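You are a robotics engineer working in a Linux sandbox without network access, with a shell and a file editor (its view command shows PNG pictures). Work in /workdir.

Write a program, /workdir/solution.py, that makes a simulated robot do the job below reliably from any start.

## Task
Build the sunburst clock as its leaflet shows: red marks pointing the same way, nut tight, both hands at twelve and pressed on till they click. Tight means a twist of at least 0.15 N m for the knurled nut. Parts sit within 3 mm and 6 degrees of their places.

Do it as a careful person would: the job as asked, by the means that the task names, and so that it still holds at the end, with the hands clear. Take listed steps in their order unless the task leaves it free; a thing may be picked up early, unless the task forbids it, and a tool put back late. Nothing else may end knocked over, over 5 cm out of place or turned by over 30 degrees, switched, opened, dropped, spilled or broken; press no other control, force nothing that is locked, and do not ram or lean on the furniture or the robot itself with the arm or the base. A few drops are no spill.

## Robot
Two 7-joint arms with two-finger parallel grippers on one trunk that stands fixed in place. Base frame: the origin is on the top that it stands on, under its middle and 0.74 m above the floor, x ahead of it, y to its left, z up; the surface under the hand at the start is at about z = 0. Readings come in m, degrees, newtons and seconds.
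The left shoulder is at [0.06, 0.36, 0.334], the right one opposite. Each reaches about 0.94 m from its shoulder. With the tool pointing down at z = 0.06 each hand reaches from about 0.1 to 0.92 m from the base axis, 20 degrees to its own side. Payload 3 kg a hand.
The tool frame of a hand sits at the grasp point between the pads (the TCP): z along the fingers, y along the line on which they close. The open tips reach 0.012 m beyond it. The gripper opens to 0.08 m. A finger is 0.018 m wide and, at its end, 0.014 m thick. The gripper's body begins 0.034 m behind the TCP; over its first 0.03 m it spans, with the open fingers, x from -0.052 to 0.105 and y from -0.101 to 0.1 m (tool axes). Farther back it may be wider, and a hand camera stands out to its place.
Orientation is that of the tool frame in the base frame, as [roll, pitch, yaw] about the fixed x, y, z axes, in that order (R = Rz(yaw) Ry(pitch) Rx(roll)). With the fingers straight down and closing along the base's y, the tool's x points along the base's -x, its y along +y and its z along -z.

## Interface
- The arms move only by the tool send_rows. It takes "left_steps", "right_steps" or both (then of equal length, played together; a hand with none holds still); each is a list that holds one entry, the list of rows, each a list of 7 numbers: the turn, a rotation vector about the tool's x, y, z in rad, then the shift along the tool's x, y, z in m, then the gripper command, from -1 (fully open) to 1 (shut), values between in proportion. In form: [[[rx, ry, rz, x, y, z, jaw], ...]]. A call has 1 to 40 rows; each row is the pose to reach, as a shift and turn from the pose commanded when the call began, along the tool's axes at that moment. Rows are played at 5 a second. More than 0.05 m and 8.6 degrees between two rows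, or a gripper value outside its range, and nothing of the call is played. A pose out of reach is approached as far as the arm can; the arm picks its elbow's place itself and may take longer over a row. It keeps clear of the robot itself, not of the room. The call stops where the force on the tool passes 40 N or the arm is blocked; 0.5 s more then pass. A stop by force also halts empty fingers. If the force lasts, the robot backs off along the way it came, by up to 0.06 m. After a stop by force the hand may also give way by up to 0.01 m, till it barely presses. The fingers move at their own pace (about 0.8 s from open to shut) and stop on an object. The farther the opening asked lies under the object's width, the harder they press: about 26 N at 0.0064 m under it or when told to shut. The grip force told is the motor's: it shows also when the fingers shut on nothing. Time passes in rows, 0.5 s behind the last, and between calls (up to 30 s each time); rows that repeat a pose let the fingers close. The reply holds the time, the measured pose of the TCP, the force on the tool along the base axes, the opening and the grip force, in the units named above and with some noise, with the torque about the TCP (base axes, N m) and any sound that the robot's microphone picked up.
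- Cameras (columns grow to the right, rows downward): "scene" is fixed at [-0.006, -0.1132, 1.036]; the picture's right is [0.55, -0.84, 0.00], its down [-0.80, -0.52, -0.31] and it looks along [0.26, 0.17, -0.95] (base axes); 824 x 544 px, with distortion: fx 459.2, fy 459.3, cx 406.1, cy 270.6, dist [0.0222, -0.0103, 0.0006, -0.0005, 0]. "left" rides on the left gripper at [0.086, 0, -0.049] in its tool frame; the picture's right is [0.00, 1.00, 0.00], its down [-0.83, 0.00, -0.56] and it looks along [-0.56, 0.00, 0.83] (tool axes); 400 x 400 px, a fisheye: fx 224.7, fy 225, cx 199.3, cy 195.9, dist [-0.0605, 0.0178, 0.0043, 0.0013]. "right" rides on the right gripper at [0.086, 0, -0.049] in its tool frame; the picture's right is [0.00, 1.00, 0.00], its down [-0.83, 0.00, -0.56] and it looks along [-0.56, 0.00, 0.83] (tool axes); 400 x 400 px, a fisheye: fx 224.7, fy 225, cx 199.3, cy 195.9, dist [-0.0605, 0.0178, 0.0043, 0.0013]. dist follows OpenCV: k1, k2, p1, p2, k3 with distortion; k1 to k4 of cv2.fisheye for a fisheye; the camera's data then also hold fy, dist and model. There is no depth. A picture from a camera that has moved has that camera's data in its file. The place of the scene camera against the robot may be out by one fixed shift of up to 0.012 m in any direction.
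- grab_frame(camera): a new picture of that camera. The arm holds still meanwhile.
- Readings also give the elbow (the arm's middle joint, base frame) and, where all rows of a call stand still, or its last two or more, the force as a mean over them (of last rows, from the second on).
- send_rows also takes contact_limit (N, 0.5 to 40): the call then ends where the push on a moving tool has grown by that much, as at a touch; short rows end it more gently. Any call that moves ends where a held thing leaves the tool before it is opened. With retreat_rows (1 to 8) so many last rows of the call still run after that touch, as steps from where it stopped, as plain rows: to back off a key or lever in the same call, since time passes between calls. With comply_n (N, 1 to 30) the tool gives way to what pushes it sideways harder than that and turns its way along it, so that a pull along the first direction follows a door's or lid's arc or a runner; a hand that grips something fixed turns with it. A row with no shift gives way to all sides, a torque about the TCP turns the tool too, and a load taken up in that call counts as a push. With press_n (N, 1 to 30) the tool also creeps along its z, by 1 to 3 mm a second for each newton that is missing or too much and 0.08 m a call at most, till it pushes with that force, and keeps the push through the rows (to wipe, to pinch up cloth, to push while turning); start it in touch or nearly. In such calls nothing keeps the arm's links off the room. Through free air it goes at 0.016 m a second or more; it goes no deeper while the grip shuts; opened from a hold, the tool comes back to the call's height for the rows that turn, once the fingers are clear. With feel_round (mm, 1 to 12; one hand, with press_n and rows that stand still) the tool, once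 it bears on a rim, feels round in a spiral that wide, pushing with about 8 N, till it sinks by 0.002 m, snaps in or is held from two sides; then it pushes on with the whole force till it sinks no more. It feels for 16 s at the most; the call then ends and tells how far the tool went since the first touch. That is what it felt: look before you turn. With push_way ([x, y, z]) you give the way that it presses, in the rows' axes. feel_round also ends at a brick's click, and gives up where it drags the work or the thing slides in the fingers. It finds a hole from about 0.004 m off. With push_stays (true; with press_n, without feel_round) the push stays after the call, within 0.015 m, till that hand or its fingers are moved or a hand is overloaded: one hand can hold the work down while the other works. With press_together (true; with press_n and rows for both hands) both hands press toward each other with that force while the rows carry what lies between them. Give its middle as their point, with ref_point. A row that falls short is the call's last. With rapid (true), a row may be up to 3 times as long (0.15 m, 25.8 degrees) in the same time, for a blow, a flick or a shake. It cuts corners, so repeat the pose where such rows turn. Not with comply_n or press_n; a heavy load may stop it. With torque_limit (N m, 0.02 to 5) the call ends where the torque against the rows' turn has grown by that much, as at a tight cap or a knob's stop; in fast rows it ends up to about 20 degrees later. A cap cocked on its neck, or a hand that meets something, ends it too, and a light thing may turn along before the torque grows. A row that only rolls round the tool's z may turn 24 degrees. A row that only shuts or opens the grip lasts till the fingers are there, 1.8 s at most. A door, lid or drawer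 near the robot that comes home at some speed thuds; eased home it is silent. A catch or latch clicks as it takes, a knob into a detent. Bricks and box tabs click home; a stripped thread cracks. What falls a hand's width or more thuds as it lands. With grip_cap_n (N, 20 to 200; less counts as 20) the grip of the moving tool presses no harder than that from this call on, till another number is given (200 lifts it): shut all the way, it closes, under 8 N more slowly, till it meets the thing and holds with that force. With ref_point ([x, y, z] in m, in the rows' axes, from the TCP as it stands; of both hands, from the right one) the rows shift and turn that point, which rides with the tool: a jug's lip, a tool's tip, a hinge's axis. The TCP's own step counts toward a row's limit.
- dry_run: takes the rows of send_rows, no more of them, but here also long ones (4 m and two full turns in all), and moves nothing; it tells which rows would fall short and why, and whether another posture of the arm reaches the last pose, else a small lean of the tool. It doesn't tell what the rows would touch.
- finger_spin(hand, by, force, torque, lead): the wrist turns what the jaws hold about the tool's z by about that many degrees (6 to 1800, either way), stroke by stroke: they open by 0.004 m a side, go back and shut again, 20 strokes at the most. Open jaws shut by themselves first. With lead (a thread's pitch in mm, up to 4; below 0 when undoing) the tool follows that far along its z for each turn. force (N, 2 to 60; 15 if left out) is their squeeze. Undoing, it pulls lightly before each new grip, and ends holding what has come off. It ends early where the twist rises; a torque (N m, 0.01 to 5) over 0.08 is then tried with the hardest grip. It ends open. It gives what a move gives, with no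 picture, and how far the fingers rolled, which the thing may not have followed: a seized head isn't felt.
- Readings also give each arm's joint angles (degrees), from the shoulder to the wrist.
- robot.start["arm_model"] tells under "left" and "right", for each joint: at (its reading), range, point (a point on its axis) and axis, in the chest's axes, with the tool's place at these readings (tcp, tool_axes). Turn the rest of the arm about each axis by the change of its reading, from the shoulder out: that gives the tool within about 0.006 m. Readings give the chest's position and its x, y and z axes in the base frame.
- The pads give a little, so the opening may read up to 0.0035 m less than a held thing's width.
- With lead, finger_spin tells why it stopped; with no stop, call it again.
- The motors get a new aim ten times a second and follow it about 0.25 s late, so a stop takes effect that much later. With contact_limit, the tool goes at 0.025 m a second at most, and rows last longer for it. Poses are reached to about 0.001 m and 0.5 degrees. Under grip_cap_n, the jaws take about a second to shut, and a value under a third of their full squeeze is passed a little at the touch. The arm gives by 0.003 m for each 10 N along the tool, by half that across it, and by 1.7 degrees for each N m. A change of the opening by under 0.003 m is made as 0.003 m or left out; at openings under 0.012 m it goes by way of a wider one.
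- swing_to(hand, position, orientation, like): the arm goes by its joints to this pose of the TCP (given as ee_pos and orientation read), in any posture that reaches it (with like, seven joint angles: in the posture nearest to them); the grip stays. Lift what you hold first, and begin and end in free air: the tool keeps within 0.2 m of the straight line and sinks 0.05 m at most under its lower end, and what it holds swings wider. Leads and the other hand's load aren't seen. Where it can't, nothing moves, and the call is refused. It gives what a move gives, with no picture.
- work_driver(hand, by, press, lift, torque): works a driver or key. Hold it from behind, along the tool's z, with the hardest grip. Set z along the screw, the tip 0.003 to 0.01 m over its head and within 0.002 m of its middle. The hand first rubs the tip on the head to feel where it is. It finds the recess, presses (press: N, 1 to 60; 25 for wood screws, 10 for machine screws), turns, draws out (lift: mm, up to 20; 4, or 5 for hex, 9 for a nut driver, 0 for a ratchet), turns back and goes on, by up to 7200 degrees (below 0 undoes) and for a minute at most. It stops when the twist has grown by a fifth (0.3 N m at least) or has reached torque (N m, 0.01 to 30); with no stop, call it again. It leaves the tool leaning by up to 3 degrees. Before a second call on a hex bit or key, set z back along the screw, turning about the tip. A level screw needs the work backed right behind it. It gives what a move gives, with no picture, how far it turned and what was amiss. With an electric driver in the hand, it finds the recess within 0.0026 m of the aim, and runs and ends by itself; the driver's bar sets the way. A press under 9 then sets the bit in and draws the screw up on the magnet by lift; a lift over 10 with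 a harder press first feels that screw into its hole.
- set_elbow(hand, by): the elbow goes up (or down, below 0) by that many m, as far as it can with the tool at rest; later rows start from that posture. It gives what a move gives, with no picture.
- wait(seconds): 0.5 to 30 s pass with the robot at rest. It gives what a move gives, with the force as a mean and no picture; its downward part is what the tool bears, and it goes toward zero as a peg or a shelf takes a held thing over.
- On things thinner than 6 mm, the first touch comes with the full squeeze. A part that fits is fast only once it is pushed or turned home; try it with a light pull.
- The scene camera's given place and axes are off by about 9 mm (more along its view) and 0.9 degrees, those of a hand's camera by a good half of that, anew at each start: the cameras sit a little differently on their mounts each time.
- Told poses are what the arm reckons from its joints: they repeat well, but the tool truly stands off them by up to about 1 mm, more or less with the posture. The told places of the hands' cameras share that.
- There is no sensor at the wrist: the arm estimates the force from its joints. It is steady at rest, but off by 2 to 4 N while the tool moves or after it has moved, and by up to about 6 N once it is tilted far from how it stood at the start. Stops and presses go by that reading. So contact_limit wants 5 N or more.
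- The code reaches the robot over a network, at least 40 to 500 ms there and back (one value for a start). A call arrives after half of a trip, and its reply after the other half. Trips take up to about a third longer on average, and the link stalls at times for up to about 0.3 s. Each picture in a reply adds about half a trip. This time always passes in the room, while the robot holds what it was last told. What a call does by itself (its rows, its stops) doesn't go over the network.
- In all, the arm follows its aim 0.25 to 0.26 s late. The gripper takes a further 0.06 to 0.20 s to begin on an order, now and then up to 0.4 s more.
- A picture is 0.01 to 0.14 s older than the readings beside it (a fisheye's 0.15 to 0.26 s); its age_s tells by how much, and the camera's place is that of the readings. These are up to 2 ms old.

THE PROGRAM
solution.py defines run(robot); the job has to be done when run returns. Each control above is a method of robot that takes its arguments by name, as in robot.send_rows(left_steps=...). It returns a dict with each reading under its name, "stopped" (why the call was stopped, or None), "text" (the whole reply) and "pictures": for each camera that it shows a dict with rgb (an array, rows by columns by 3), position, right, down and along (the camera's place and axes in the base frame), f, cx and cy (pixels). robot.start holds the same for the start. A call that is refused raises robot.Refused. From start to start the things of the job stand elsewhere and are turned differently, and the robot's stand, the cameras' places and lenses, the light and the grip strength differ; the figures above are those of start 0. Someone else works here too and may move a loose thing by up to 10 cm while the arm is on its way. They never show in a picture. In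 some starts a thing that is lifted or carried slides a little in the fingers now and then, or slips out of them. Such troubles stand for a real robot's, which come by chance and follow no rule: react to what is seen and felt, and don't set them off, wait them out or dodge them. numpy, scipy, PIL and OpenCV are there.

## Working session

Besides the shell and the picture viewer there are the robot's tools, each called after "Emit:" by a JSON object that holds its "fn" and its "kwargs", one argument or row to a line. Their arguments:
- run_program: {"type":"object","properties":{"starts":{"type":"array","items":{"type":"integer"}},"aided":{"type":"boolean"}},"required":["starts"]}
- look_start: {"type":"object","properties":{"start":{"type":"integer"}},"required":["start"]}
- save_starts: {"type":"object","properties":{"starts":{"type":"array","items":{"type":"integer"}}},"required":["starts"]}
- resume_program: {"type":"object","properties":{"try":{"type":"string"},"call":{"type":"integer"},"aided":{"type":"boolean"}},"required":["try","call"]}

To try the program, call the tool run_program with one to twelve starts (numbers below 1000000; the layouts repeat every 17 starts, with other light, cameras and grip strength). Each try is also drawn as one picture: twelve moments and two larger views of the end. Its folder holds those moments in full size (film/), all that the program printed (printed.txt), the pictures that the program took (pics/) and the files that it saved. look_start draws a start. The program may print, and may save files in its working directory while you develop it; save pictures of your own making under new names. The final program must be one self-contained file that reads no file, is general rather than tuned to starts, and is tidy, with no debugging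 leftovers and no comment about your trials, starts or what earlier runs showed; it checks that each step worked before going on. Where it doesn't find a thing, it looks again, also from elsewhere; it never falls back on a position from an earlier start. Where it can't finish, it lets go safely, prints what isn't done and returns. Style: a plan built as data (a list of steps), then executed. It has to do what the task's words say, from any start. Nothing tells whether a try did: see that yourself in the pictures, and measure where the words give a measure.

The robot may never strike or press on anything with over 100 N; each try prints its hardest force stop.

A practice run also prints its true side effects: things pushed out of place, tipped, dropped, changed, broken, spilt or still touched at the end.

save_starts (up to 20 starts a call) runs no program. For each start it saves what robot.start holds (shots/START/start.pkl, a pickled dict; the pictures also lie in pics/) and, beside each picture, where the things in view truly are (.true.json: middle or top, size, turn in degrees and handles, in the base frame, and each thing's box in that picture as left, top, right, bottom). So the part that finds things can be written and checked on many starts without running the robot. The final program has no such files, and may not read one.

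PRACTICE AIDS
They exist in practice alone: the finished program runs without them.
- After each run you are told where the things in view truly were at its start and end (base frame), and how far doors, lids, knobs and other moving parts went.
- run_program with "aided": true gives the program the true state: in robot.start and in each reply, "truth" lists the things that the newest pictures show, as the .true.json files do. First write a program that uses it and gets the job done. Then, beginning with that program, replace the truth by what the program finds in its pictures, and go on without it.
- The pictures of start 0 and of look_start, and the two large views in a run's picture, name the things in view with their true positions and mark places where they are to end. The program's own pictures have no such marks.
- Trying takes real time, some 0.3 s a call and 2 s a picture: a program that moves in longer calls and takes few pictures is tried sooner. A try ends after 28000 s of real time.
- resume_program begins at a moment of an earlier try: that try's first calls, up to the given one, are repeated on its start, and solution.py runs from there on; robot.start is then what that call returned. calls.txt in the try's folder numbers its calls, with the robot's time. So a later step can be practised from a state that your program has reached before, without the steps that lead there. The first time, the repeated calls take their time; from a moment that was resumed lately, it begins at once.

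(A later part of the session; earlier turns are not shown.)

```bash
cd /workdir; wc -l src/*.py; cat dev/build.sh; cat src/a_geom.py src/b_shapes.py
```

```text
   76 src/a_geom.py
  162 src/b_shapes.py
  235 src/c_view.py
  236 src/d_kin.py
  136 src/e_arm.py
  245 src/f_bench.py
  222 src/g_grip.py
  278 src/h_job.py
   32 src/i_plan.py
 1622 total
#!/bin/bash
cat /workdir/src/[a-z]_*.py > /workdir/clock.py
"""Builds the sunburst clock: rays, dial, nut and hands, in the order of its leaflet.

Every part is found by matching its known outline against the pictures of the hand
cameras, which are first calibrated on the clock back. Lengths are in m, angles in degrees.
"""
from collections import namedtuple
from itertools import chain, combinations_with_replacement, islice, product

import cv2
import numpy as np
from numpy.linalg import inv, norm
from scipy.spatial.transform import Rotation

MM = 0.001
SIDES = ("right", "left")


class Setback(Exception):
    """A step did not work out as planned; it may be tried again."""


# ---------------------------------------------------------------- poses

def pose(position=(0, 0, 0), axes=np.eye(3)):
    result = np.eye(4)
    result[:3, :3], result[:3, 3] = axes, position
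    return result


def turn(axis, degrees):
    return pose(axes=Rotation.from_euler(axis, degrees, degrees=True).as_matrix())


def shift(x=0.0, y=0.0, z=0.0):
    return pose((x, y, z))


def twist(vector):
    """The pose of a shift (first three numbers) and a rotation vector (last three, rad)."""
    return pose(vector[:3], Rotation.from_rotvec(vector[3:]).as_matrix())


def untwist(frame):
    return np.r_[frame[:3, 3], Rotation.from_matrix(frame[:3, :3]).as_rotvec()]


def carry(frame, points):
    return np.asarray(points) @ frame[:3, :3].T + frame[:3, 3]


def heading(frame):
    return np.degrees(np.arctan2(frame[1, 0], frame[0, 0]))


def lean(frame):
    return np.degrees(np.arccos(np.clip(frame[2, 2], -1, 1)))


def angle_of(frame):
    return np.degrees(norm(untwist(frame)[3:]))


def wrap(degrees):
    return (degrees + 180) % 360 - 180


def level(frame, z):
    """The same place and heading, lying flat at height z."""
    return shift(frame[0, 3], frame[1, 3], z) @ turn("z", heading(frame))


def downward(yaw=0.0, tilt=0.0):
    """Fingers down with the camera looking toward yaw; a positive tilt raises the camera."""
    return turn("z", yaw) @ turn("y", 180 + tilt)


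# ---------------------------------------------------------------- the parts' shapes

# Weights on log(red, green, blue) that are higher inside an outline than outside it.
TONES = {"gold": (0.5, 0.45, -0.8), "red": (1.0, -1.0, 0.0), "teal": (-0.9, 0.7, 0.2),
         "brown": (1.6, -3.25, 1.6), "grey": (-1.0, -0.2, 0.9), "dark": (-0.4, -0.3, -0.1),
         "black": (-0.55, -0.2, 0.35), "paper": (-0.9, 0.0, 1.4)}
ALWAYS, NEAR, FAR = 0, 1, -1
CELL = 0.5 * MM

# Short pieces of outline, three points each, with the inside on their left.
Edges = namedtuple("Edges", "points tangents bulge facing tone")


def circle(radius, x=0.0, y=0.0):
    angles = np.linspace(0, 2 * np.pi, 181)
    return np.c_[x + radius * np.cos(angles), y + radius * np.sin(angles)]


def mirrored(*half):
    """A closed outline from its left half, given from the front to the rear."""
    left = np.array(half, float)
    return np.vstack([left, left[::-1] * [1, -1], left[:1]])


def spun(outline, degrees):
    return np.asarray(outline, float) @ turn("z", degrees)[:2, :2].T


class Shape:
    """A part's outlines and heights, drawn in mm. Its x axis is the way that it points."""

    def __init__(self, name, pitch, reach, symmetry=1):
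        self.name, self.pitch, self.symmetry = name, pitch, symmetry
        self.reach = reach * MM
        self.edges = None
        self.tops = np.zeros((int(2 * self.reach / CELL) + 1,) * 2, np.float32)
        self.corners = np.zeros((0, 3))

    def line(self, path, z, tone, facing=ALWAYS, bulge=0.0):
        path = np.c_[np.asarray(path, float), np.broadcast_to(z, len(path))]
        lengths = np.r_[0, norm(np.diff(path, axis=0), axis=1).cumsum()]
        count = max(round(lengths[-1] / self.pitch), 10 if np.allclose(path[0], path[-1]) else 2)
        marks = (np.arange(3 * count) + 0.5) / (3 * count) * lengths[-1]

        def along(where):
            return np.stack([np.interp(where, lengths, axis) for axis in path.T], 1).reshape(count, 3, 3)

        tangents = along(marks + lengths[-1] / count / 6) - along(marks - lengths[-1] / count / 6)
        tangents /= norm(tangents, axis=2, keepdims=True)
        keep = (tangents[:, 0] * tangents[:, 2]).sum(1) > 0.85
        new = Edges(along(marks)[keep] * MM, tangents[keep],
                    *(np.full(keep.sum(), value) for value in (bulge * MM, facing, tone)))
        self.edges = new if self.edges is None else Edges(*map(np.concatenate, zip(self.edges, new)))

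    def fill(self, outline, top):
        cells = (np.asarray(outline) * MM + self.reach) / CELL
        cv2.fillPoly(self.tops, [np.round(cells * 16).astype(np.int32)], top * MM, shift=4)
        self.corners = np.vstack([self.corners, np.c_[outline, np.zeros(len(outline))][::1 + len(outline) // 12] * MM])

    def prism(self, outline, bottom, top, tone):
        self.line(outline, top, tone, FAR)
        self.line(outline, bottom, tone, NEAR)
        self.fill(outline, top)

    def top_at(self, points):
        cells = np.round((points[..., :2] + self.reach) / CELL).astype(int).clip(0, len(self.tops) - 1)
        return self.tops[cells[..., 1], cells[..., 0]]

    def hides(self, points, eye):
        """Which of these points, given in the part's frame, lie behind it when seen from the eye."""
        sight = (eye - points) / np.maximum(eye[2] - points[:, 2:], 1e-3)
        low = np.maximum(-points[:, 2:], 0) + 0.6 * MM
        rises = low + np.linspace(0, 1, 24) ** 1.5 * np.maximum(self.tops.max() - points[:, 2:] - low, 0)
        probes = points[:, None] + sight[:, None] * rises[..., None]
        return (probes[..., 2] < self.top_at(probes)).any(1)


def back_shape():
    shape = Shape("clock back", 5, 146)
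    shape.line(circle(58.2), 18, "grey", FAR)
    for outline in (circle(100.4), circle(90.8)[::-1]):
        shape.line(outline, 18, "gold", FAR)
        shape.line(outline, 14.5, "gold", NEAR)
    for way in (1, -1):
        shape.line([(140, 1.8 * way), (100, 31.3 * way)][::way], 17.5, "red")
    shape.fill(mirrored((142, 0), (100, 31)), 18)
    for angle in range(30, 360, 60):
        shape.line(spun(circle(0.01, 132.8), angle), 13.5, "gold", bulge=6.8)
        shape.fill(spun(circle(6.8, 132.8), angle), 10)
        for span, way in product(((62, 87), (103, 122)), (1, -1)):
            shape.line(spun([(x, 0) for x in span[::way]], angle), 13.5, "gold", bulge=1.75)
    for radius, top in ((58, 18), (7, 28), (4, 38), (2.5, 48), (1.5, 56)):
        shape.fill(circle(radius), top)
    return shape


def ray_shape(name, tip, tone):
    """Its origin is at its widest place."""
    shape = Shape(name, 4, 76)
    shape.prism(mirrored((tip, 4.5), (0, 13.4), (-60, 7.5)), 0, 8, tone)
    for x in (-48, 7):
        shape.line(circle(2.6, x), 8, "dark")
    return shape


def dial_shape():
    shape = Shape("dial", 4, 60)
    shape.line(circle(55), 10.6, "gold", FAR, bulge=2)
    shape.line(circle(57), 0, "gold", NEAR)
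    shape.line(circle(53)[::-1], 3, "gold", NEAR)
    shape.line(mirrored((49.5, 0), (34, 8.3)), 3, "red")
    for angle, way in product(range(30, 360, 30), (1, -1)):
        shape.line(spun([(40, -way), (49, -way)][::way], angle), 3, "dark")
    shape.fill(circle(57), 13)
    shape.fill(circle(53), 3)
    return shape


def nut_shape():
    shape = Shape("nut", 3, 16, symmetry=360)
    shape.prism(circle(12.85), 0, 7.8, "gold")
    shape.line(circle(4.1), 8.4, "dark")
    return shape


def hand_shape(name, tip, waist, root, hole):
    shape = Shape(name, 2, 53)
    blade = mirrored((tip, 0), waist, (6, root))
    for side in (blade[:3], blade[3:6]):
        shape.line(side, 0.5, "black")
    shape.fill(blade, 1)
    shape.prism(circle(5.9)[12:-12], 0, 8.8, "black")
    shape.line(circle(hole), 9, "dark")
    return shape


def leaflet_shape():
    """Its origin is the middle of its foot, and it leans along x."""
    shape = Shape("leaflet", 12, 215)
    shape.line([(0, 210), (0, -210)], 0, "paper")
    run = 1 / np.tan(np.radians(LEAFLET_SLOPE))
    for way in (1, -1):
        heights = np.array([4.0, 100])[::way]
        shape.line([(z * run, -210 * way) for z in heights], heights, "paper")
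    return shape


LEAFLET_WIDTH, LEAFLET_HEIGHT, LEAFLET_SLOPE = 0.42, 0.265, 62.0
BACK, DIAL, NUT, LEAFLET = back_shape(), dial_shape(), nut_shape(), leaflet_shape()
BROWN_RAY = ray_shape("long brown ray", 72, "brown")
TEAL_RAY = ray_shape("short teal ray", 44, "teal")
HOUR_HAND = hand_shape("hour hand", 34.8, (21, 5.0), 2.4, 2.5)
MINUTE_HAND = hand_shape("minute hand", 50.5, (31, 3.45), 2.2, 1.55)


class Thing:
    """A part and where it is."""

    def __init__(self, shape, where, quality=1.0):
        self.shape, self.pose, self.quality = shape, where, quality
```

```bash
cd /workdir; cat src/c_view.py src/d_kin.py
```

```text
# ---------------------------------------------------------------- pictures

CAMERA = pose((0.086, 0, -0.049), np.array([[0, -0.8267, -0.5626], [1, 0, 0], [0, -0.5626, 0.8267]]))
PICTURE_RADIUS = 226


class Mount:
    """How a hand camera truly sits, against the place that is told for it."""

    def __init__(self):
        self.error = np.eye(4)
        self.calibrated = False


def camera_at(place, yaw, tilt):
    """The tool pose that puts the camera at this place."""
    return shift(*place) @ downward(yaw, tilt) @ shift(*-CAMERA[:3, 3])


def camera_on(target, distance, yaw, tilt):
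    """The tool pose that has the target in the middle of the picture."""
    return camera_at(target - distance * (downward(yaw, tilt) @ CAMERA)[:3, 2], yaw, tilt)


def unit(vectors):
    return vectors / np.maximum(norm(vectors, axis=-1, keepdims=True), 1e-12)


def log_colour(colours):
    return np.log(np.maximum(colours, 0) + 10)


def gripper_boxes(gap):
    """Lowest and highest corners, in the tool's frame, of the boxes that cover the gripper."""
    boxes = [[(-0.05, -0.11, -0.2), (0.031, 0.11, -0.033)]]
    for way, (wide, thick, low, high) in product((1, -1), ((0.01, 0.016, -0.02, 0.0125), (0.012, 0.03, -0.04, -0.01))):
        boxes.append(np.sort([(-wide, way * (gap / 2 + 0.001), low), (wide, way * (gap / 2 + thick), high)], 0))
    return np.array(boxes)


class View:
    """One picture of a hand camera."""

    def __init__(self, picture, mount, gap, held=None):
        self.mount, self.gap, self.held = mount, gap, held
        axes = np.stack([picture["right"], picture["down"], picture["along"]], 1)
        self.told = pose(picture["position"], Rotation.from_matrix(axes).as_matrix())
        self.tool = self.told @ inv(CAMERA)
        self.image = cv2.GaussianBlur(np.asarray(picture["rgb"], np.float32), (0, 0), 0.6)
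        self.centre = np.array([picture["cx"], picture["cy"]])
        self.focal = np.array([picture["f"], picture["fy"]])
        self.lens = [*picture["dist"][3::-1], 1.0]

    @property
    def camera(self):
        return self.told @ self.mount.error

    def pixels(self, points, camera=None):
        local = carry(inv(self.camera if camera is None else camera), points)
        angle = np.arctan2(norm(local[..., :2], axis=-1), local[..., 2])
        return self.centre + self.focal * unit(local[..., :2]) * (angle * np.polyval(self.lens, angle ** 2))[..., None]

    def colours(self, pixels):
        """The colours at a two-dimensional array of pixels."""
        return cv2.remap(self.image, pixels.astype(np.float32), None, cv2.INTER_CUBIC)

    def shows(self, points):
        """Which points lie within the picture and not behind the gripper."""
        pixels = self.pixels(points)
        seen = ((pixels > 4) & (pixels < np.array(self.image.shape[1::-1]) - 5)).all(-1)
        seen &= norm(pixels - self.centre, axis=-1) < PICTURE_RADIUS
        eye = carry(inv(self.tool), self.camera[:3, 3])
        sight = carry(inv(self.tool), points) - eye + 1e-9
        doubt = 0.0 if self.mount.calibrated else 0.006
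        for low, high in gripper_boxes(self.gap):
            a, b = (low - doubt - eye) / sight, (high + doubt - eye) / sight
            seen &= np.minimum(a, b).max(-1).clip(0) > np.maximum(a, b).min(-1).clip(None, 1)
        return seen


# ---------------------------------------------------------------- fitting an outline

PROFILE_STEP = 0.25
WEAKEST_EDGE = 0.07

# Pieces of the outline, their points in the part's frame, where each was seen, and its normal there.
Matches = namedtuple("Matches", "pieces points pixels normals found")


def match_edges(view, shape, where, reach, covers):
    """Looks for each visible piece of the outline within reach pixels of where it should be."""
    edges, eye = shape.edges, carry(inv(where), view.camera[:3, 3])
    outward = unit(np.cross(edges.tangents, eye - edges.points))
    points = edges.points + outward * edges.bulge[:, None, None]
    wall = np.cross(edges.tangents[:, 1], (0, 0, 1))
    keep = edges.facing * (wall * (eye - points[:, 1])).sum(1) >= 0
    keep &= ~shape.hides(points[:, 1] + wall * 0.8 * MM, eye)
    for side in (-1, 1):
        probes = carry(where, points[:, 1 + side] + outward[:, 1] * (side + 0.5) * 0.6 * MM)
        keep &= view.shows(probes)
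        for cover in covers:
            keep &= ~cover.shape.hides(carry(inv(cover.pose), probes), carry(inv(cover.pose), view.camera[:3, 3]))
    points, count = points[keep], keep.sum()
    if not count:
        return Matches(np.zeros(0, int), np.zeros((0, 3)), np.zeros((0, 2)), np.zeros((0, 2)), np.zeros(0, bool))

    pixels = view.pixels(carry(where, points))
    along = unit(view.pixels(carry(where, points + 1e-5 * edges.tangents[keep])) - pixels)
    normals = np.stack([-along[..., 1], along[..., 0]], -1)
    offsets = np.arange(-reach - 2.5, reach + 2.6, PROFILE_STEP)
    profiles = view.colours((pixels[:, :, None] + normals[:, :, None] * offsets[:, None]).reshape(3 * count, -1, 2))
    profiles = profiles.reshape(count, 3, -1, 3).mean(1)

    rows, logs = np.arange(count), log_colour(profiles)
    tones = np.array([TONES[tone] for tone in edges.tone[keep]])
    steps = np.einsum("nkc,nc->nk", logs[:, 5:-15] - logs[:, 15:-5], tones)
    best = (steps * np.exp(-0.4 * (offsets[10:-10] / reach) ** 2)).argmax(1)
    near = profiles[rows[:, None], best[:, None] + np.arange(21)]
    slopes = np.einsum("nkc,nc->nk", near[:, :-6] - near[:, 6:], near[:, 5] - near[:, 15])
    peak = slopes[:, 1:-1].argmax(1) + 1
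    a, b, c = (slopes[rows, peak + k] for k in (-1, 0, 1))
    offset = offsets[best + peak + 3] + PROFILE_STEP * np.clip((a - c) / np.minimum(a - 2 * b + c, -1e-6) / 2, -1, 1)
    found = (steps[rows, best] > WEAKEST_EDGE) & (b >= a) & (b >= c)
    return Matches(np.flatnonzero(keep), points[:, 1], pixels[:, 1] + normals[:, 1] * offset[:, None], normals[:, 1], found)


def misfit(view, matches, where, camera=None):
    """How many pixels each edge that was found lies off the outline."""
    off = view.pixels(carry(where, matches.points), camera) - matches.pixels
    return (off * matches.normals).sum(1)[matches.found]


def settle(residuals, spread, start, scale):
    """Robust least squares for numbers that are expected within spread of zero."""
    x = np.array(start, float)
    for _ in range(4):
        off = residuals(x)
        rates = np.stack([residuals(x + 1e-6 * step) - off for step in np.eye(len(x))], 1) / 1e-6
        weighted = rates.T / (scale ** 2 + off ** 2) / 2
        x -= np.linalg.solve(weighted @ rates + np.diag(spread ** -2.0), weighted @ off + x / spread ** 2)
    return x


def leeway(across, up, tilt, spin):
    """How far a pose may be off: across and up in mm, tilt and spin in degrees."""
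    return np.r_[np.array([across, across, up]) * MM, np.radians([tilt, tilt, spin])]


def fit(shape, views, guess, spread, reach=4.0, covers=lambda view, where: (), carrier=lambda view: np.eye(4)):
    """The part near a guessed pose; its quality is the share of its visible outline that was found."""
    x = np.zeros(6)
    for span in [r for r in (12.0, 8.0, 6.0, 4.0, 3.0, 2.0, 1.5, 1.5) if r <= reach]:
        places = [carrier(view) @ guess for view in views]
        matches = [match_edges(view, shape, place @ twist(x), span, covers(view, place @ twist(x)))
                   for view, place in zip(views, places)]

        def residuals(change):
            moved = twist(change)
            return np.concatenate([misfit(v, m, p @ moved) for v, m, p in zip(views, matches, places)])

        x = settle(residuals, spread, x, span / 4)
    visible = sum(len(m.found) for m in matches)
    quality = (abs(residuals(x)) < 0.8).sum() / max(visible, len(shape.edges.bulge) / 6)
    thing = Thing(shape, guess @ twist(x), quality)
    thing.matches = matches
    return thing


def calibrate(views, backs):
    """The mount's error and the back's pose that explain all views, and how many pixels the worst is off."""
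    mount = views[0].mount
    first, x = level(backs[0].pose, 0.0), np.zeros(12)
    matches = [back.matches[0] for back in backs]

    def misfits(change):
        where = first @ twist(change[6:])
        return [misfit(view, m, where, view.told @ mount.error @ twist(change[:6])) for view, m in zip(views, matches)]

    for scale in (8.0, 2.0, 0.5, 0.4):
        x = settle(lambda change: np.concatenate(misfits(change)),
                   np.r_[leeway(8, 8, 1, 1), leeway(20, 1, 0.3, 3)], x, scale)
    return mount.error @ twist(x[:6]), first @ twist(x[6:]), max(np.median(abs(off)) for off in misfits(x))


# ---------------------------------------------------------------- searching the table

DIRECTIONS = 16
ROSE = np.array([(np.cos(a), np.sin(a)) for a in np.arange(DIRECTIONS) * 2 * np.pi / DIRECTIONS], np.float32)


def edge_evidence(view, grid, z, tone, facing):
    """For each direction and each place at height z: how much it looks like such an edge, and if it is seen."""
    points = np.dstack([grid, np.full(grid.shape[:2], z)])
    pixels = view.pixels(points)
    shade = cv2.GaussianBlur(log_colour(view.colours(pixels)) @ np.float32(TONES[tone]), (0, 0), 0.8)
    slope = -np.dstack(np.gradient(shade))
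    stretch = 1 / np.maximum(norm(np.gradient(pixels, axis=0), axis=2), 0.3).clip(None, 1)
    size = norm(slope, axis=2) + 1e-6
    strength = np.clip(size * stretch / 0.04 - 0.4, 0, 1)
    agreement = np.clip((slope @ ROSE.T) / size[..., None] * 5 - 3.8, 0, 1) * strength[..., None]
    agreement = cv2.blur(cv2.dilate(agreement.astype(np.float32), np.ones((3, 3))), (3, 3))
    seen = view.shows(points)[..., None] & (facing * ((view.camera[:2, 3] - grid) @ ROSE.T) >= 0)
    return np.moveaxis([(agreement - 0.35) * seen, seen], -1, 1).astype(np.float32)


def search(shape, views, centre, extent, z, cell, count, headings=None, vacant=lambda places: True):
    """The likeliest poses of a part that lies flat at height z, within extent of the centre."""
    edges = shape.edges
    pick = np.linspace(0, len(edges.bulge) - 1, min(len(edges.bulge), 160)).astype(int)
    outward = unit(np.cross(edges.tangents[pick, 1], (0, 0, 1)))
    points = edges.points[pick, 1] + outward * edges.bulge[pick, None]
    layers = list(zip(np.round(points[:, 2] / (2 * cell)) * 2 * cell + z, edges.tone[pick], edges.facing[pick]))
    radius = norm(points[:, :2], axis=1).max()
    border, size = int(radius / cell) + 2, (np.broadcast_to(extent, 2) / cell).astype(int)
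    grid = np.dstack(np.meshgrid(*(c + np.arange(-n - border, n + border + 1) * cell
                                   for c, n in zip(centre, size)), indexing="ij"))
    evidence = {}
    for layer in set(layers):
        votes, voters = sum(edge_evidence(view, grid, *layer) for view in views)
        evidence[layer] = votes / np.maximum(voters, 1) ** 0.75
    best, best_heading = np.full(2 * size + 1, -np.inf), np.zeros(2 * size + 1)
    for angle in np.arange(*(headings or (0, 360 / shape.symmetry)), np.degrees(2 * cell / radius)):
        cells = np.round(spun(points[:, :2], angle) / cell).astype(int) + border
        ways = (spun(outward[:, :2], angle) @ ROSE.T).argmax(1)
        score = np.zeros(best.shape, np.float32)
        for layer, (i, j), way in zip(layers, cells, ways):
            score += evidence[layer][way, i:i + best.shape[0], j:j + best.shape[1]]
        best_heading[score > best] = angle
        best = np.maximum(best, score)
    grid = grid[border:-border, border:-border]
    peaks = np.argwhere((best > 0) & (best == cv2.dilate(best, np.ones((9, 9)))) & vacant(grid))
    peaks = peaks[np.argsort(-best[tuple(peaks.T)])][:count]
    return [shift(*grid[i, j], z) @ turn("z", best_heading[i, j]) for i, j in peaks]


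# ---------------------------------------------------------------- the arms' build

# Modified DH rows (a, d, alpha) of the right arm; the left arm is its mirror image.
LINKS = [(0, 0.333, 0), (0, 0, -90), (0, 0.316, 90), (0.0825, 0, 90),
         (-0.0825, 0.384, -90), (0, 0, 90), (0.088, 0, 90)]
LINK_STARTS = [shift(a) @ turn("x", alpha) @ shift(z=d) for a, d, alpha in LINKS]
JOINT_SIGN = np.array([1, 1, 1, -1, 1, -1, 1])
JOINT_ZERO = np.array([0, 0, 0, 0, 0, 180, 45])
JOINT_RANGE = np.array([[-164, 164], [-99, 99], [-164, 164], [6, 174],
                        [-164, 164], [-33, 179], [-209, 119]])
FLANGE = shift(z=0.2072) @ turn("z", 135)
MIRROR = {"right": np.eye(4), "left": np.diag([1.0, -1, 1, 1])}
ROOT = {side: MIRROR[side] @ shift(0.06, -0.36, 0.001) for side in SIDES}
TIP = 0.012
TOOL = 8

# Balls that cover an arm: link (8 is the tool), centre in that link's frame, radius.
BALLS = np.array([
    (0, 0, 0, .035, .072), (0, 0, 0, .1, .062), (0, -.075, 0, .04, .072),
    (1, 0, 0, -.17, .056), (1, 0, 0, -.12, .056), (1, 0, -.04, -.06, .056),
    (1, 0, -.03, 0, .058), (1, 0, -.075, 0, .056),
    (2, 0, 0, .03, .058), (2, 0, 0, .075, .056), (2, 0, -.06, .04, .056),
    (2, 0, -.12, 0, .056), (2, 0, -.17, 0, .056),
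    (3, 0, 0, -.1, .057), (3, .04, .03, -.04, .055), (3, .08, .06, 0, .054),
    (4, 0, 0, .06, .054), (4, -.04, .03, .03, .054), (4, -.08, .095, 0, .057),
    (5, 0, 0, -.22, .057), (5, 0, .045, -.18, .045), (5, 0, .075, -.13, .035),
    (5, 0, .085, -.07, .035), (5, 0, .08, 0, .05), (5, 0, .03, 0, .05),
    (6, 0, 0, .009, .05), (6, .045, 0, 0, .047), (6, .088, .04, 0, .045), (6, .088, 0, 0, .045),
    (7, 0, 0, .07, .045), (7, .04, .04, .085, .03),
    *[(TOOL, 0, y, z, .029) for y in (-.074, -.037, 0, .037, .074) for z in (-.063, -.085)],
    (TOOL, -.028, 0, -.07, .024), (TOOL, .055, 0, -.085, .02), (TOOL, .089, 0, -.055, .021)])
BALL_LINK = BALLS[:, 0].astype(int)
SELF_PAIRS = np.array([(a, b) for a, b in product(range(len(BALLS)), repeat=2)
                       if (BALL_LINK[a] <= 2 and BALL_LINK[b] >= 5)
                       or (BALL_LINK[a] == 5 and BALL_LINK[b] == TOOL)]).T
# The trunk between the arms: its pole, its bracket and its foot.
TRUNK = np.array([*[(0.013 - 0.235 * z, 0, z, 0.022) for z in np.arange(0.14, 1.0, 0.025)],
                  *[(x, 0, 0.12, 0.032) for x in (-0.09, -0.05, -0.01, 0.035)],
                  (-0.01, 0, 0.025, 0.058), (-0.01, 0, 0.065, 0.058)])


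def link(joint, degrees):
    angle = np.radians(JOINT_SIGN[joint] * np.asarray(degrees, float) + JOINT_ZERO[joint])
    spin = np.zeros(angle.shape + (4, 4))
    spin[..., 0, 0] = spin[..., 1, 1] = np.cos(angle)
    spin[..., 1, 0], spin[..., 0, 1] = np.sin(angle), -np.sin(angle)
    spin[..., 2, 2] = spin[..., 3, 3] = 1
    return LINK_STARTS[joint] @ spin


def link_frames(side, postures):
    """The frames of the base, the seven links and the tool, for each posture."""
    postures = np.asarray(postures, float)
    frames = [np.broadcast_to(ROOT[side], postures.shape[:-1] + (4, 4))]
    for joint in range(7):
        frames.append(frames[-1] @ link(joint, postures[..., joint]))
    frames.append(frames[-1] @ FLANGE @ MIRROR[side])
    return np.stack(frames, -3)


def tool_of(side, postures):
    return link_frames(side, postures)[..., TOOL, :, :]


def ball_centres(frames, balls=BALLS):
    owners = frames[..., balls[:, 0].astype(int), :3, :]
    return np.einsum("...ij,...j->...i", owners[..., :3], balls[:, 1:4]) + owners[..., 3]


def range_left(postures):
    return np.minimum(postures - JOINT_RANGE[:, 0], JOINT_RANGE[:, 1] - postures)


def postures_for(side, tool):
    """The postures that put the tool at this pose, sampled along the last joint."""
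    q7 = np.arange(*JOINT_RANGE[6], 2.0)
    wrist = inv(ROOT[side]) @ tool @ MIRROR[side] @ inv(FLANGE) @ inv(link(6, q7))
    reach = np.array([0, 0, LINKS[0][1]]) - wrist[:, :3, 3]
    upper, offset, fore = LINKS[2][1], LINKS[3][0], LINKS[4][1]
    a, b = np.hypot(upper, offset), np.hypot(fore, offset)
    bend = (a * a + b * b - (reach ** 2).sum(1)) / (2 * a * b)
    q4 = 180 - np.degrees(np.arccos(np.clip(bend, -1, 1))
                          - np.arctan2(offset, upper) - np.arctan2(offset, fore))
    in_forearm = inv(link(3, q4) @ link(4, 0 * q7))[:, :3] @ [0, 0, -upper, 1]
    in_wrist = np.einsum("nij,ni->nj", wrist[:, :3, :3], reach)
    cone = in_forearm[:, 2] / np.hypot(in_wrist[:, 0], in_wrist[:, 1])
    found = []
    for wrist_way, shoulder_way in product((1, -1), repeat=2):
        q6 = np.arctan2(in_wrist[:, 0], in_wrist[:, 1]) + wrist_way * np.arccos(np.clip(cone, -1, 1))
        q6 = 90 + wrap(90 - np.degrees(q6))
        turned = np.einsum("nij,nj->ni", link(5, q6)[:, :3, :3], in_wrist)
        q5 = wrap(np.degrees(np.arctan2(in_forearm[:, 1], in_forearm[:, 0])
                             - np.arctan2(turned[:, 1], turned[:, 0])))
        axes = shoulder_way * (wrist @ inv(link(3, q4) @ link(4, q5) @ link(5, q6)))
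        q1 = np.degrees(np.arctan2(axes[:, 1, 2], axes[:, 0, 2]))
        q2 = shoulder_way * np.degrees(np.arccos(np.clip(shoulder_way * axes[:, 2, 2], -1, 1)))
        q3 = np.degrees(np.arctan2(axes[:, 2, 1], -axes[:, 2, 0]))
        found.append(np.stack([q1, q2, q3, q4, q5, q6, q7], 1)[(abs(bend) < 1) & (abs(cone) < 1)])
    found = np.vstack(found)
    return found[range_left(found).min(1) > 0] if len(found) else found


def follow(side, postures, tool):
    """The postures after moving the tool to a pose nearby with the least joint motion."""
    handed = JOINT_SIGN * MIRROR[side][1, 1]
    for _ in range(3):
        frames = link_frames(side, postures)
        now = frames[:, TOOL]
        axes = frames[:, 1:8, :3, 2] * handed[:, None]
        levers = now[:, None, :3, 3] - frames[:, 1:8, :3, 3]
        rates = np.concatenate([np.cross(axes, levers), axes], 2)
        error = np.c_[tool[:3, 3] - now[:, :3, 3],
                      Rotation.from_matrix(tool[:3, :3] @ now[:, :3, :3].transpose(0, 2, 1)).as_rotvec()]
        weights = np.linalg.solve(rates.transpose(0, 2, 1) @ rates + 1e-6 * np.eye(6), error[..., None])
        postures = postures + np.degrees(rates @ weights)[..., 0]
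    return postures


def between(start, goal, step, swivel=8.0):
    """Poses on the straight way from start (left out) to goal."""
    spin = untwist(inv(start) @ goal)[3:]
    way = goal[:3, 3] - start[:3, 3]
    count = int(np.ceil(max(norm(way) / step, np.degrees(norm(spin)) / swivel, 1)))
    return [pose(start[:3, 3] + way * k / count,
                 start[:3, :3] @ Rotation.from_rotvec(spin * k / count).as_matrix())
            for k in range(1, count + 1)]


# ---------------------------------------------------------------- keeping clear

MARGIN = 0.006
TRAVEL_HEIGHT = 0.062
WALL_BEHIND_LEAFLET = 0.21
CLUTTER_HEIGHT = 0.085


class Room:
    """What the arms have to keep clear of: each other, the trunk, the leaflet, the table's load."""

    def __init__(self):
        self.postures = {}
        self.leaflet = None
        self.clock = None
        self.clutter = None

    def clearance(self, side, postures, load=np.zeros((0, 5)), floor=0.0):
        """The smallest gap in each posture; the load's balls have to stay above the floor."""
        balls = np.vstack([BALLS, load])
        centres, radii = ball_centres(link_frames(side, postures), balls), balls[:, 4]
        a, b = SELF_PAIRS
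        own = norm(centres[:, a] - centres[:, b], axis=2) - radii[a] - radii[b]
        moving = balls[:, 0] >= 2
        is_load = (np.arange(len(balls)) >= len(BALLS))[moving]
        centres, radii, links = centres[:, moving], radii[moving], balls[moving, 0]

        other = SIDES[1 - SIDES.index(side)]
        fixed = np.vstack([TRUNK, np.c_[ball_centres(link_frames(other, self.postures[other])), BALLS[:, 4]]])
        squares = (centres ** 2).sum(2)[..., None] - 2 * centres @ fixed[:, :3].T + (fixed[:, :3] ** 2).sum(1)
        gaps = [(np.sqrt(np.maximum(squares, 0)) - fixed[:, 3]).min(2)]

        z = centres[..., 2]
        gaps.append(z - np.where(is_load, floor - MARGIN, np.where(links <= 4, 0.2, max(floor - MARGIN, 0.02))))
        if self.leaflet is None:
            gaps.append(np.maximum(z - LEAFLET_HEIGHT, 0.38 - centres[..., 0]))
        else:
            x, y, _ = np.moveaxis(carry(inv(self.leaflet), centres), -1, 0)
            slope = np.radians(LEAFLET_SLOPE)
            ahead = np.maximum(z * np.cos(slope) - x * np.sin(slope), z - LEAFLET_HEIGHT)
            gaps.append(np.maximum(ahead, abs(y) - LEAFLET_WIDTH / 2) - 0.006)
            gaps.append(WALL_BEHIND_LEAFLET - x)
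        if self.clutter is not None:
            gaps.append(np.maximum(z - CLUTTER_HEIGHT, -carry(inv(self.clutter), centres)[..., 0]))
        if self.clock is not None:
            off_axis = norm(centres[..., :2] - self.clock[:2, 3], axis=2)
            for radius, height in ((0.06, 0.036), (0.004, 0.053)):
                gaps.append(np.where(is_load, 1.0, np.maximum(off_axis - radius, z - height)))
        return np.minimum((np.min(gaps, 0) - radii).min(1), own.min(1))

    def best_posture(self, side, tools, near, load=np.zeros((0, 5))):
        """Cost and posture at the last of these poses, from which rows lead back through the others."""
        postures = postures_for(side, tools[0])
        cost = np.zeros(len(postures))
        stops = [tools[0]] + [p for a, b in zip(tools, tools[1:]) for p in between(a, b, 0.035, 15.0)]
        for tool in stops:
            if len(postures):
                postures = follow(side, postures, tool)
                keep = range_left(postures).min(1) > 2
                postures, cost = postures[keep], cost[keep]
            if not len(postures):
                return np.inf, None
            gap = self.clearance(side, postures, load)
            elbow = link_frames(side, postures)[:, 4, 2, 3]
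            strain = (2 * np.exp(-range_left(postures) / 7).sum(1) + 3 * np.exp(-gap / 0.015)
                      + 30 * np.maximum(0.62 - elbow, 0) ** 2 + (postures[:, 4] / 120) ** 2)
            postures, cost = postures[gap > MARGIN], np.maximum(cost, strain)[gap > MARGIN]
        if not len(postures):
            return np.inf, None
        cost = cost + ((postures[:, [0, 2]] - [20, 10]) ** 2).sum(1) / 110 ** 2 + norm(postures - near, axis=1) / 500
        return cost.min(), postures[cost.argmin()]

    def passable(self, side, route, load):
        """Whether the joints can go straight from posture to posture, at a safe height."""
        steps = np.vstack([np.linspace(a, b, 2 + int(abs(b - a).max() / 3)) for a, b in zip(route, route[1:])])
        gaps = self.clearance(side, steps, load, TRAVEL_HEIGHT)
        from_start, from_goal = (abs(steps - steps[end]).max(1) for end in (0, -1))
        needed = np.minimum(np.minimum(gaps[0] + from_start * 4e-4, gaps[-1] + from_goal * 4e-4) - 0.002, 0.018)
        return bool((gaps > needed).all() and tool_of(side, steps)[:, 2, 2].max() < -0.45)

    def route(self, side, goal, load, chance):
        """Postures that lead to the goal, or None."""
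        start = self.postures[side]

        def raised(posture, by):
            tool = tool_of(side, posture)
            for stop in between(tool, shift(z=by) @ tool, 0.04):
                posture = follow(side, posture[None], stop)[0]
            return np.clip(posture, *(JOINT_RANGE + [3, -3]).T)

        def detours():
            yield []
            middle = (start + goal) / 2
            for by in (0.04, 0.1, 0.18):
                yield [raised(middle, by)]
                yield [raised(start, by), raised(goal, by)]
            for spread in np.linspace(8, 40, 150):
                aside = chance.normal(0, spread, 7) * [1, 0.4, 1, 0.6, 0.6, 0.6, 1.5]
                ends = np.clip([start + aside, middle + aside, goal + aside], *(JOINT_RANGE + [8, -8]).T)
                yield [ends[1]]
                yield [ends[0], ends[2]]

        for stops in detours():
            if self.passable(side, [start, *stops, goal], load):
                return [*stops, goal]
        return None
```

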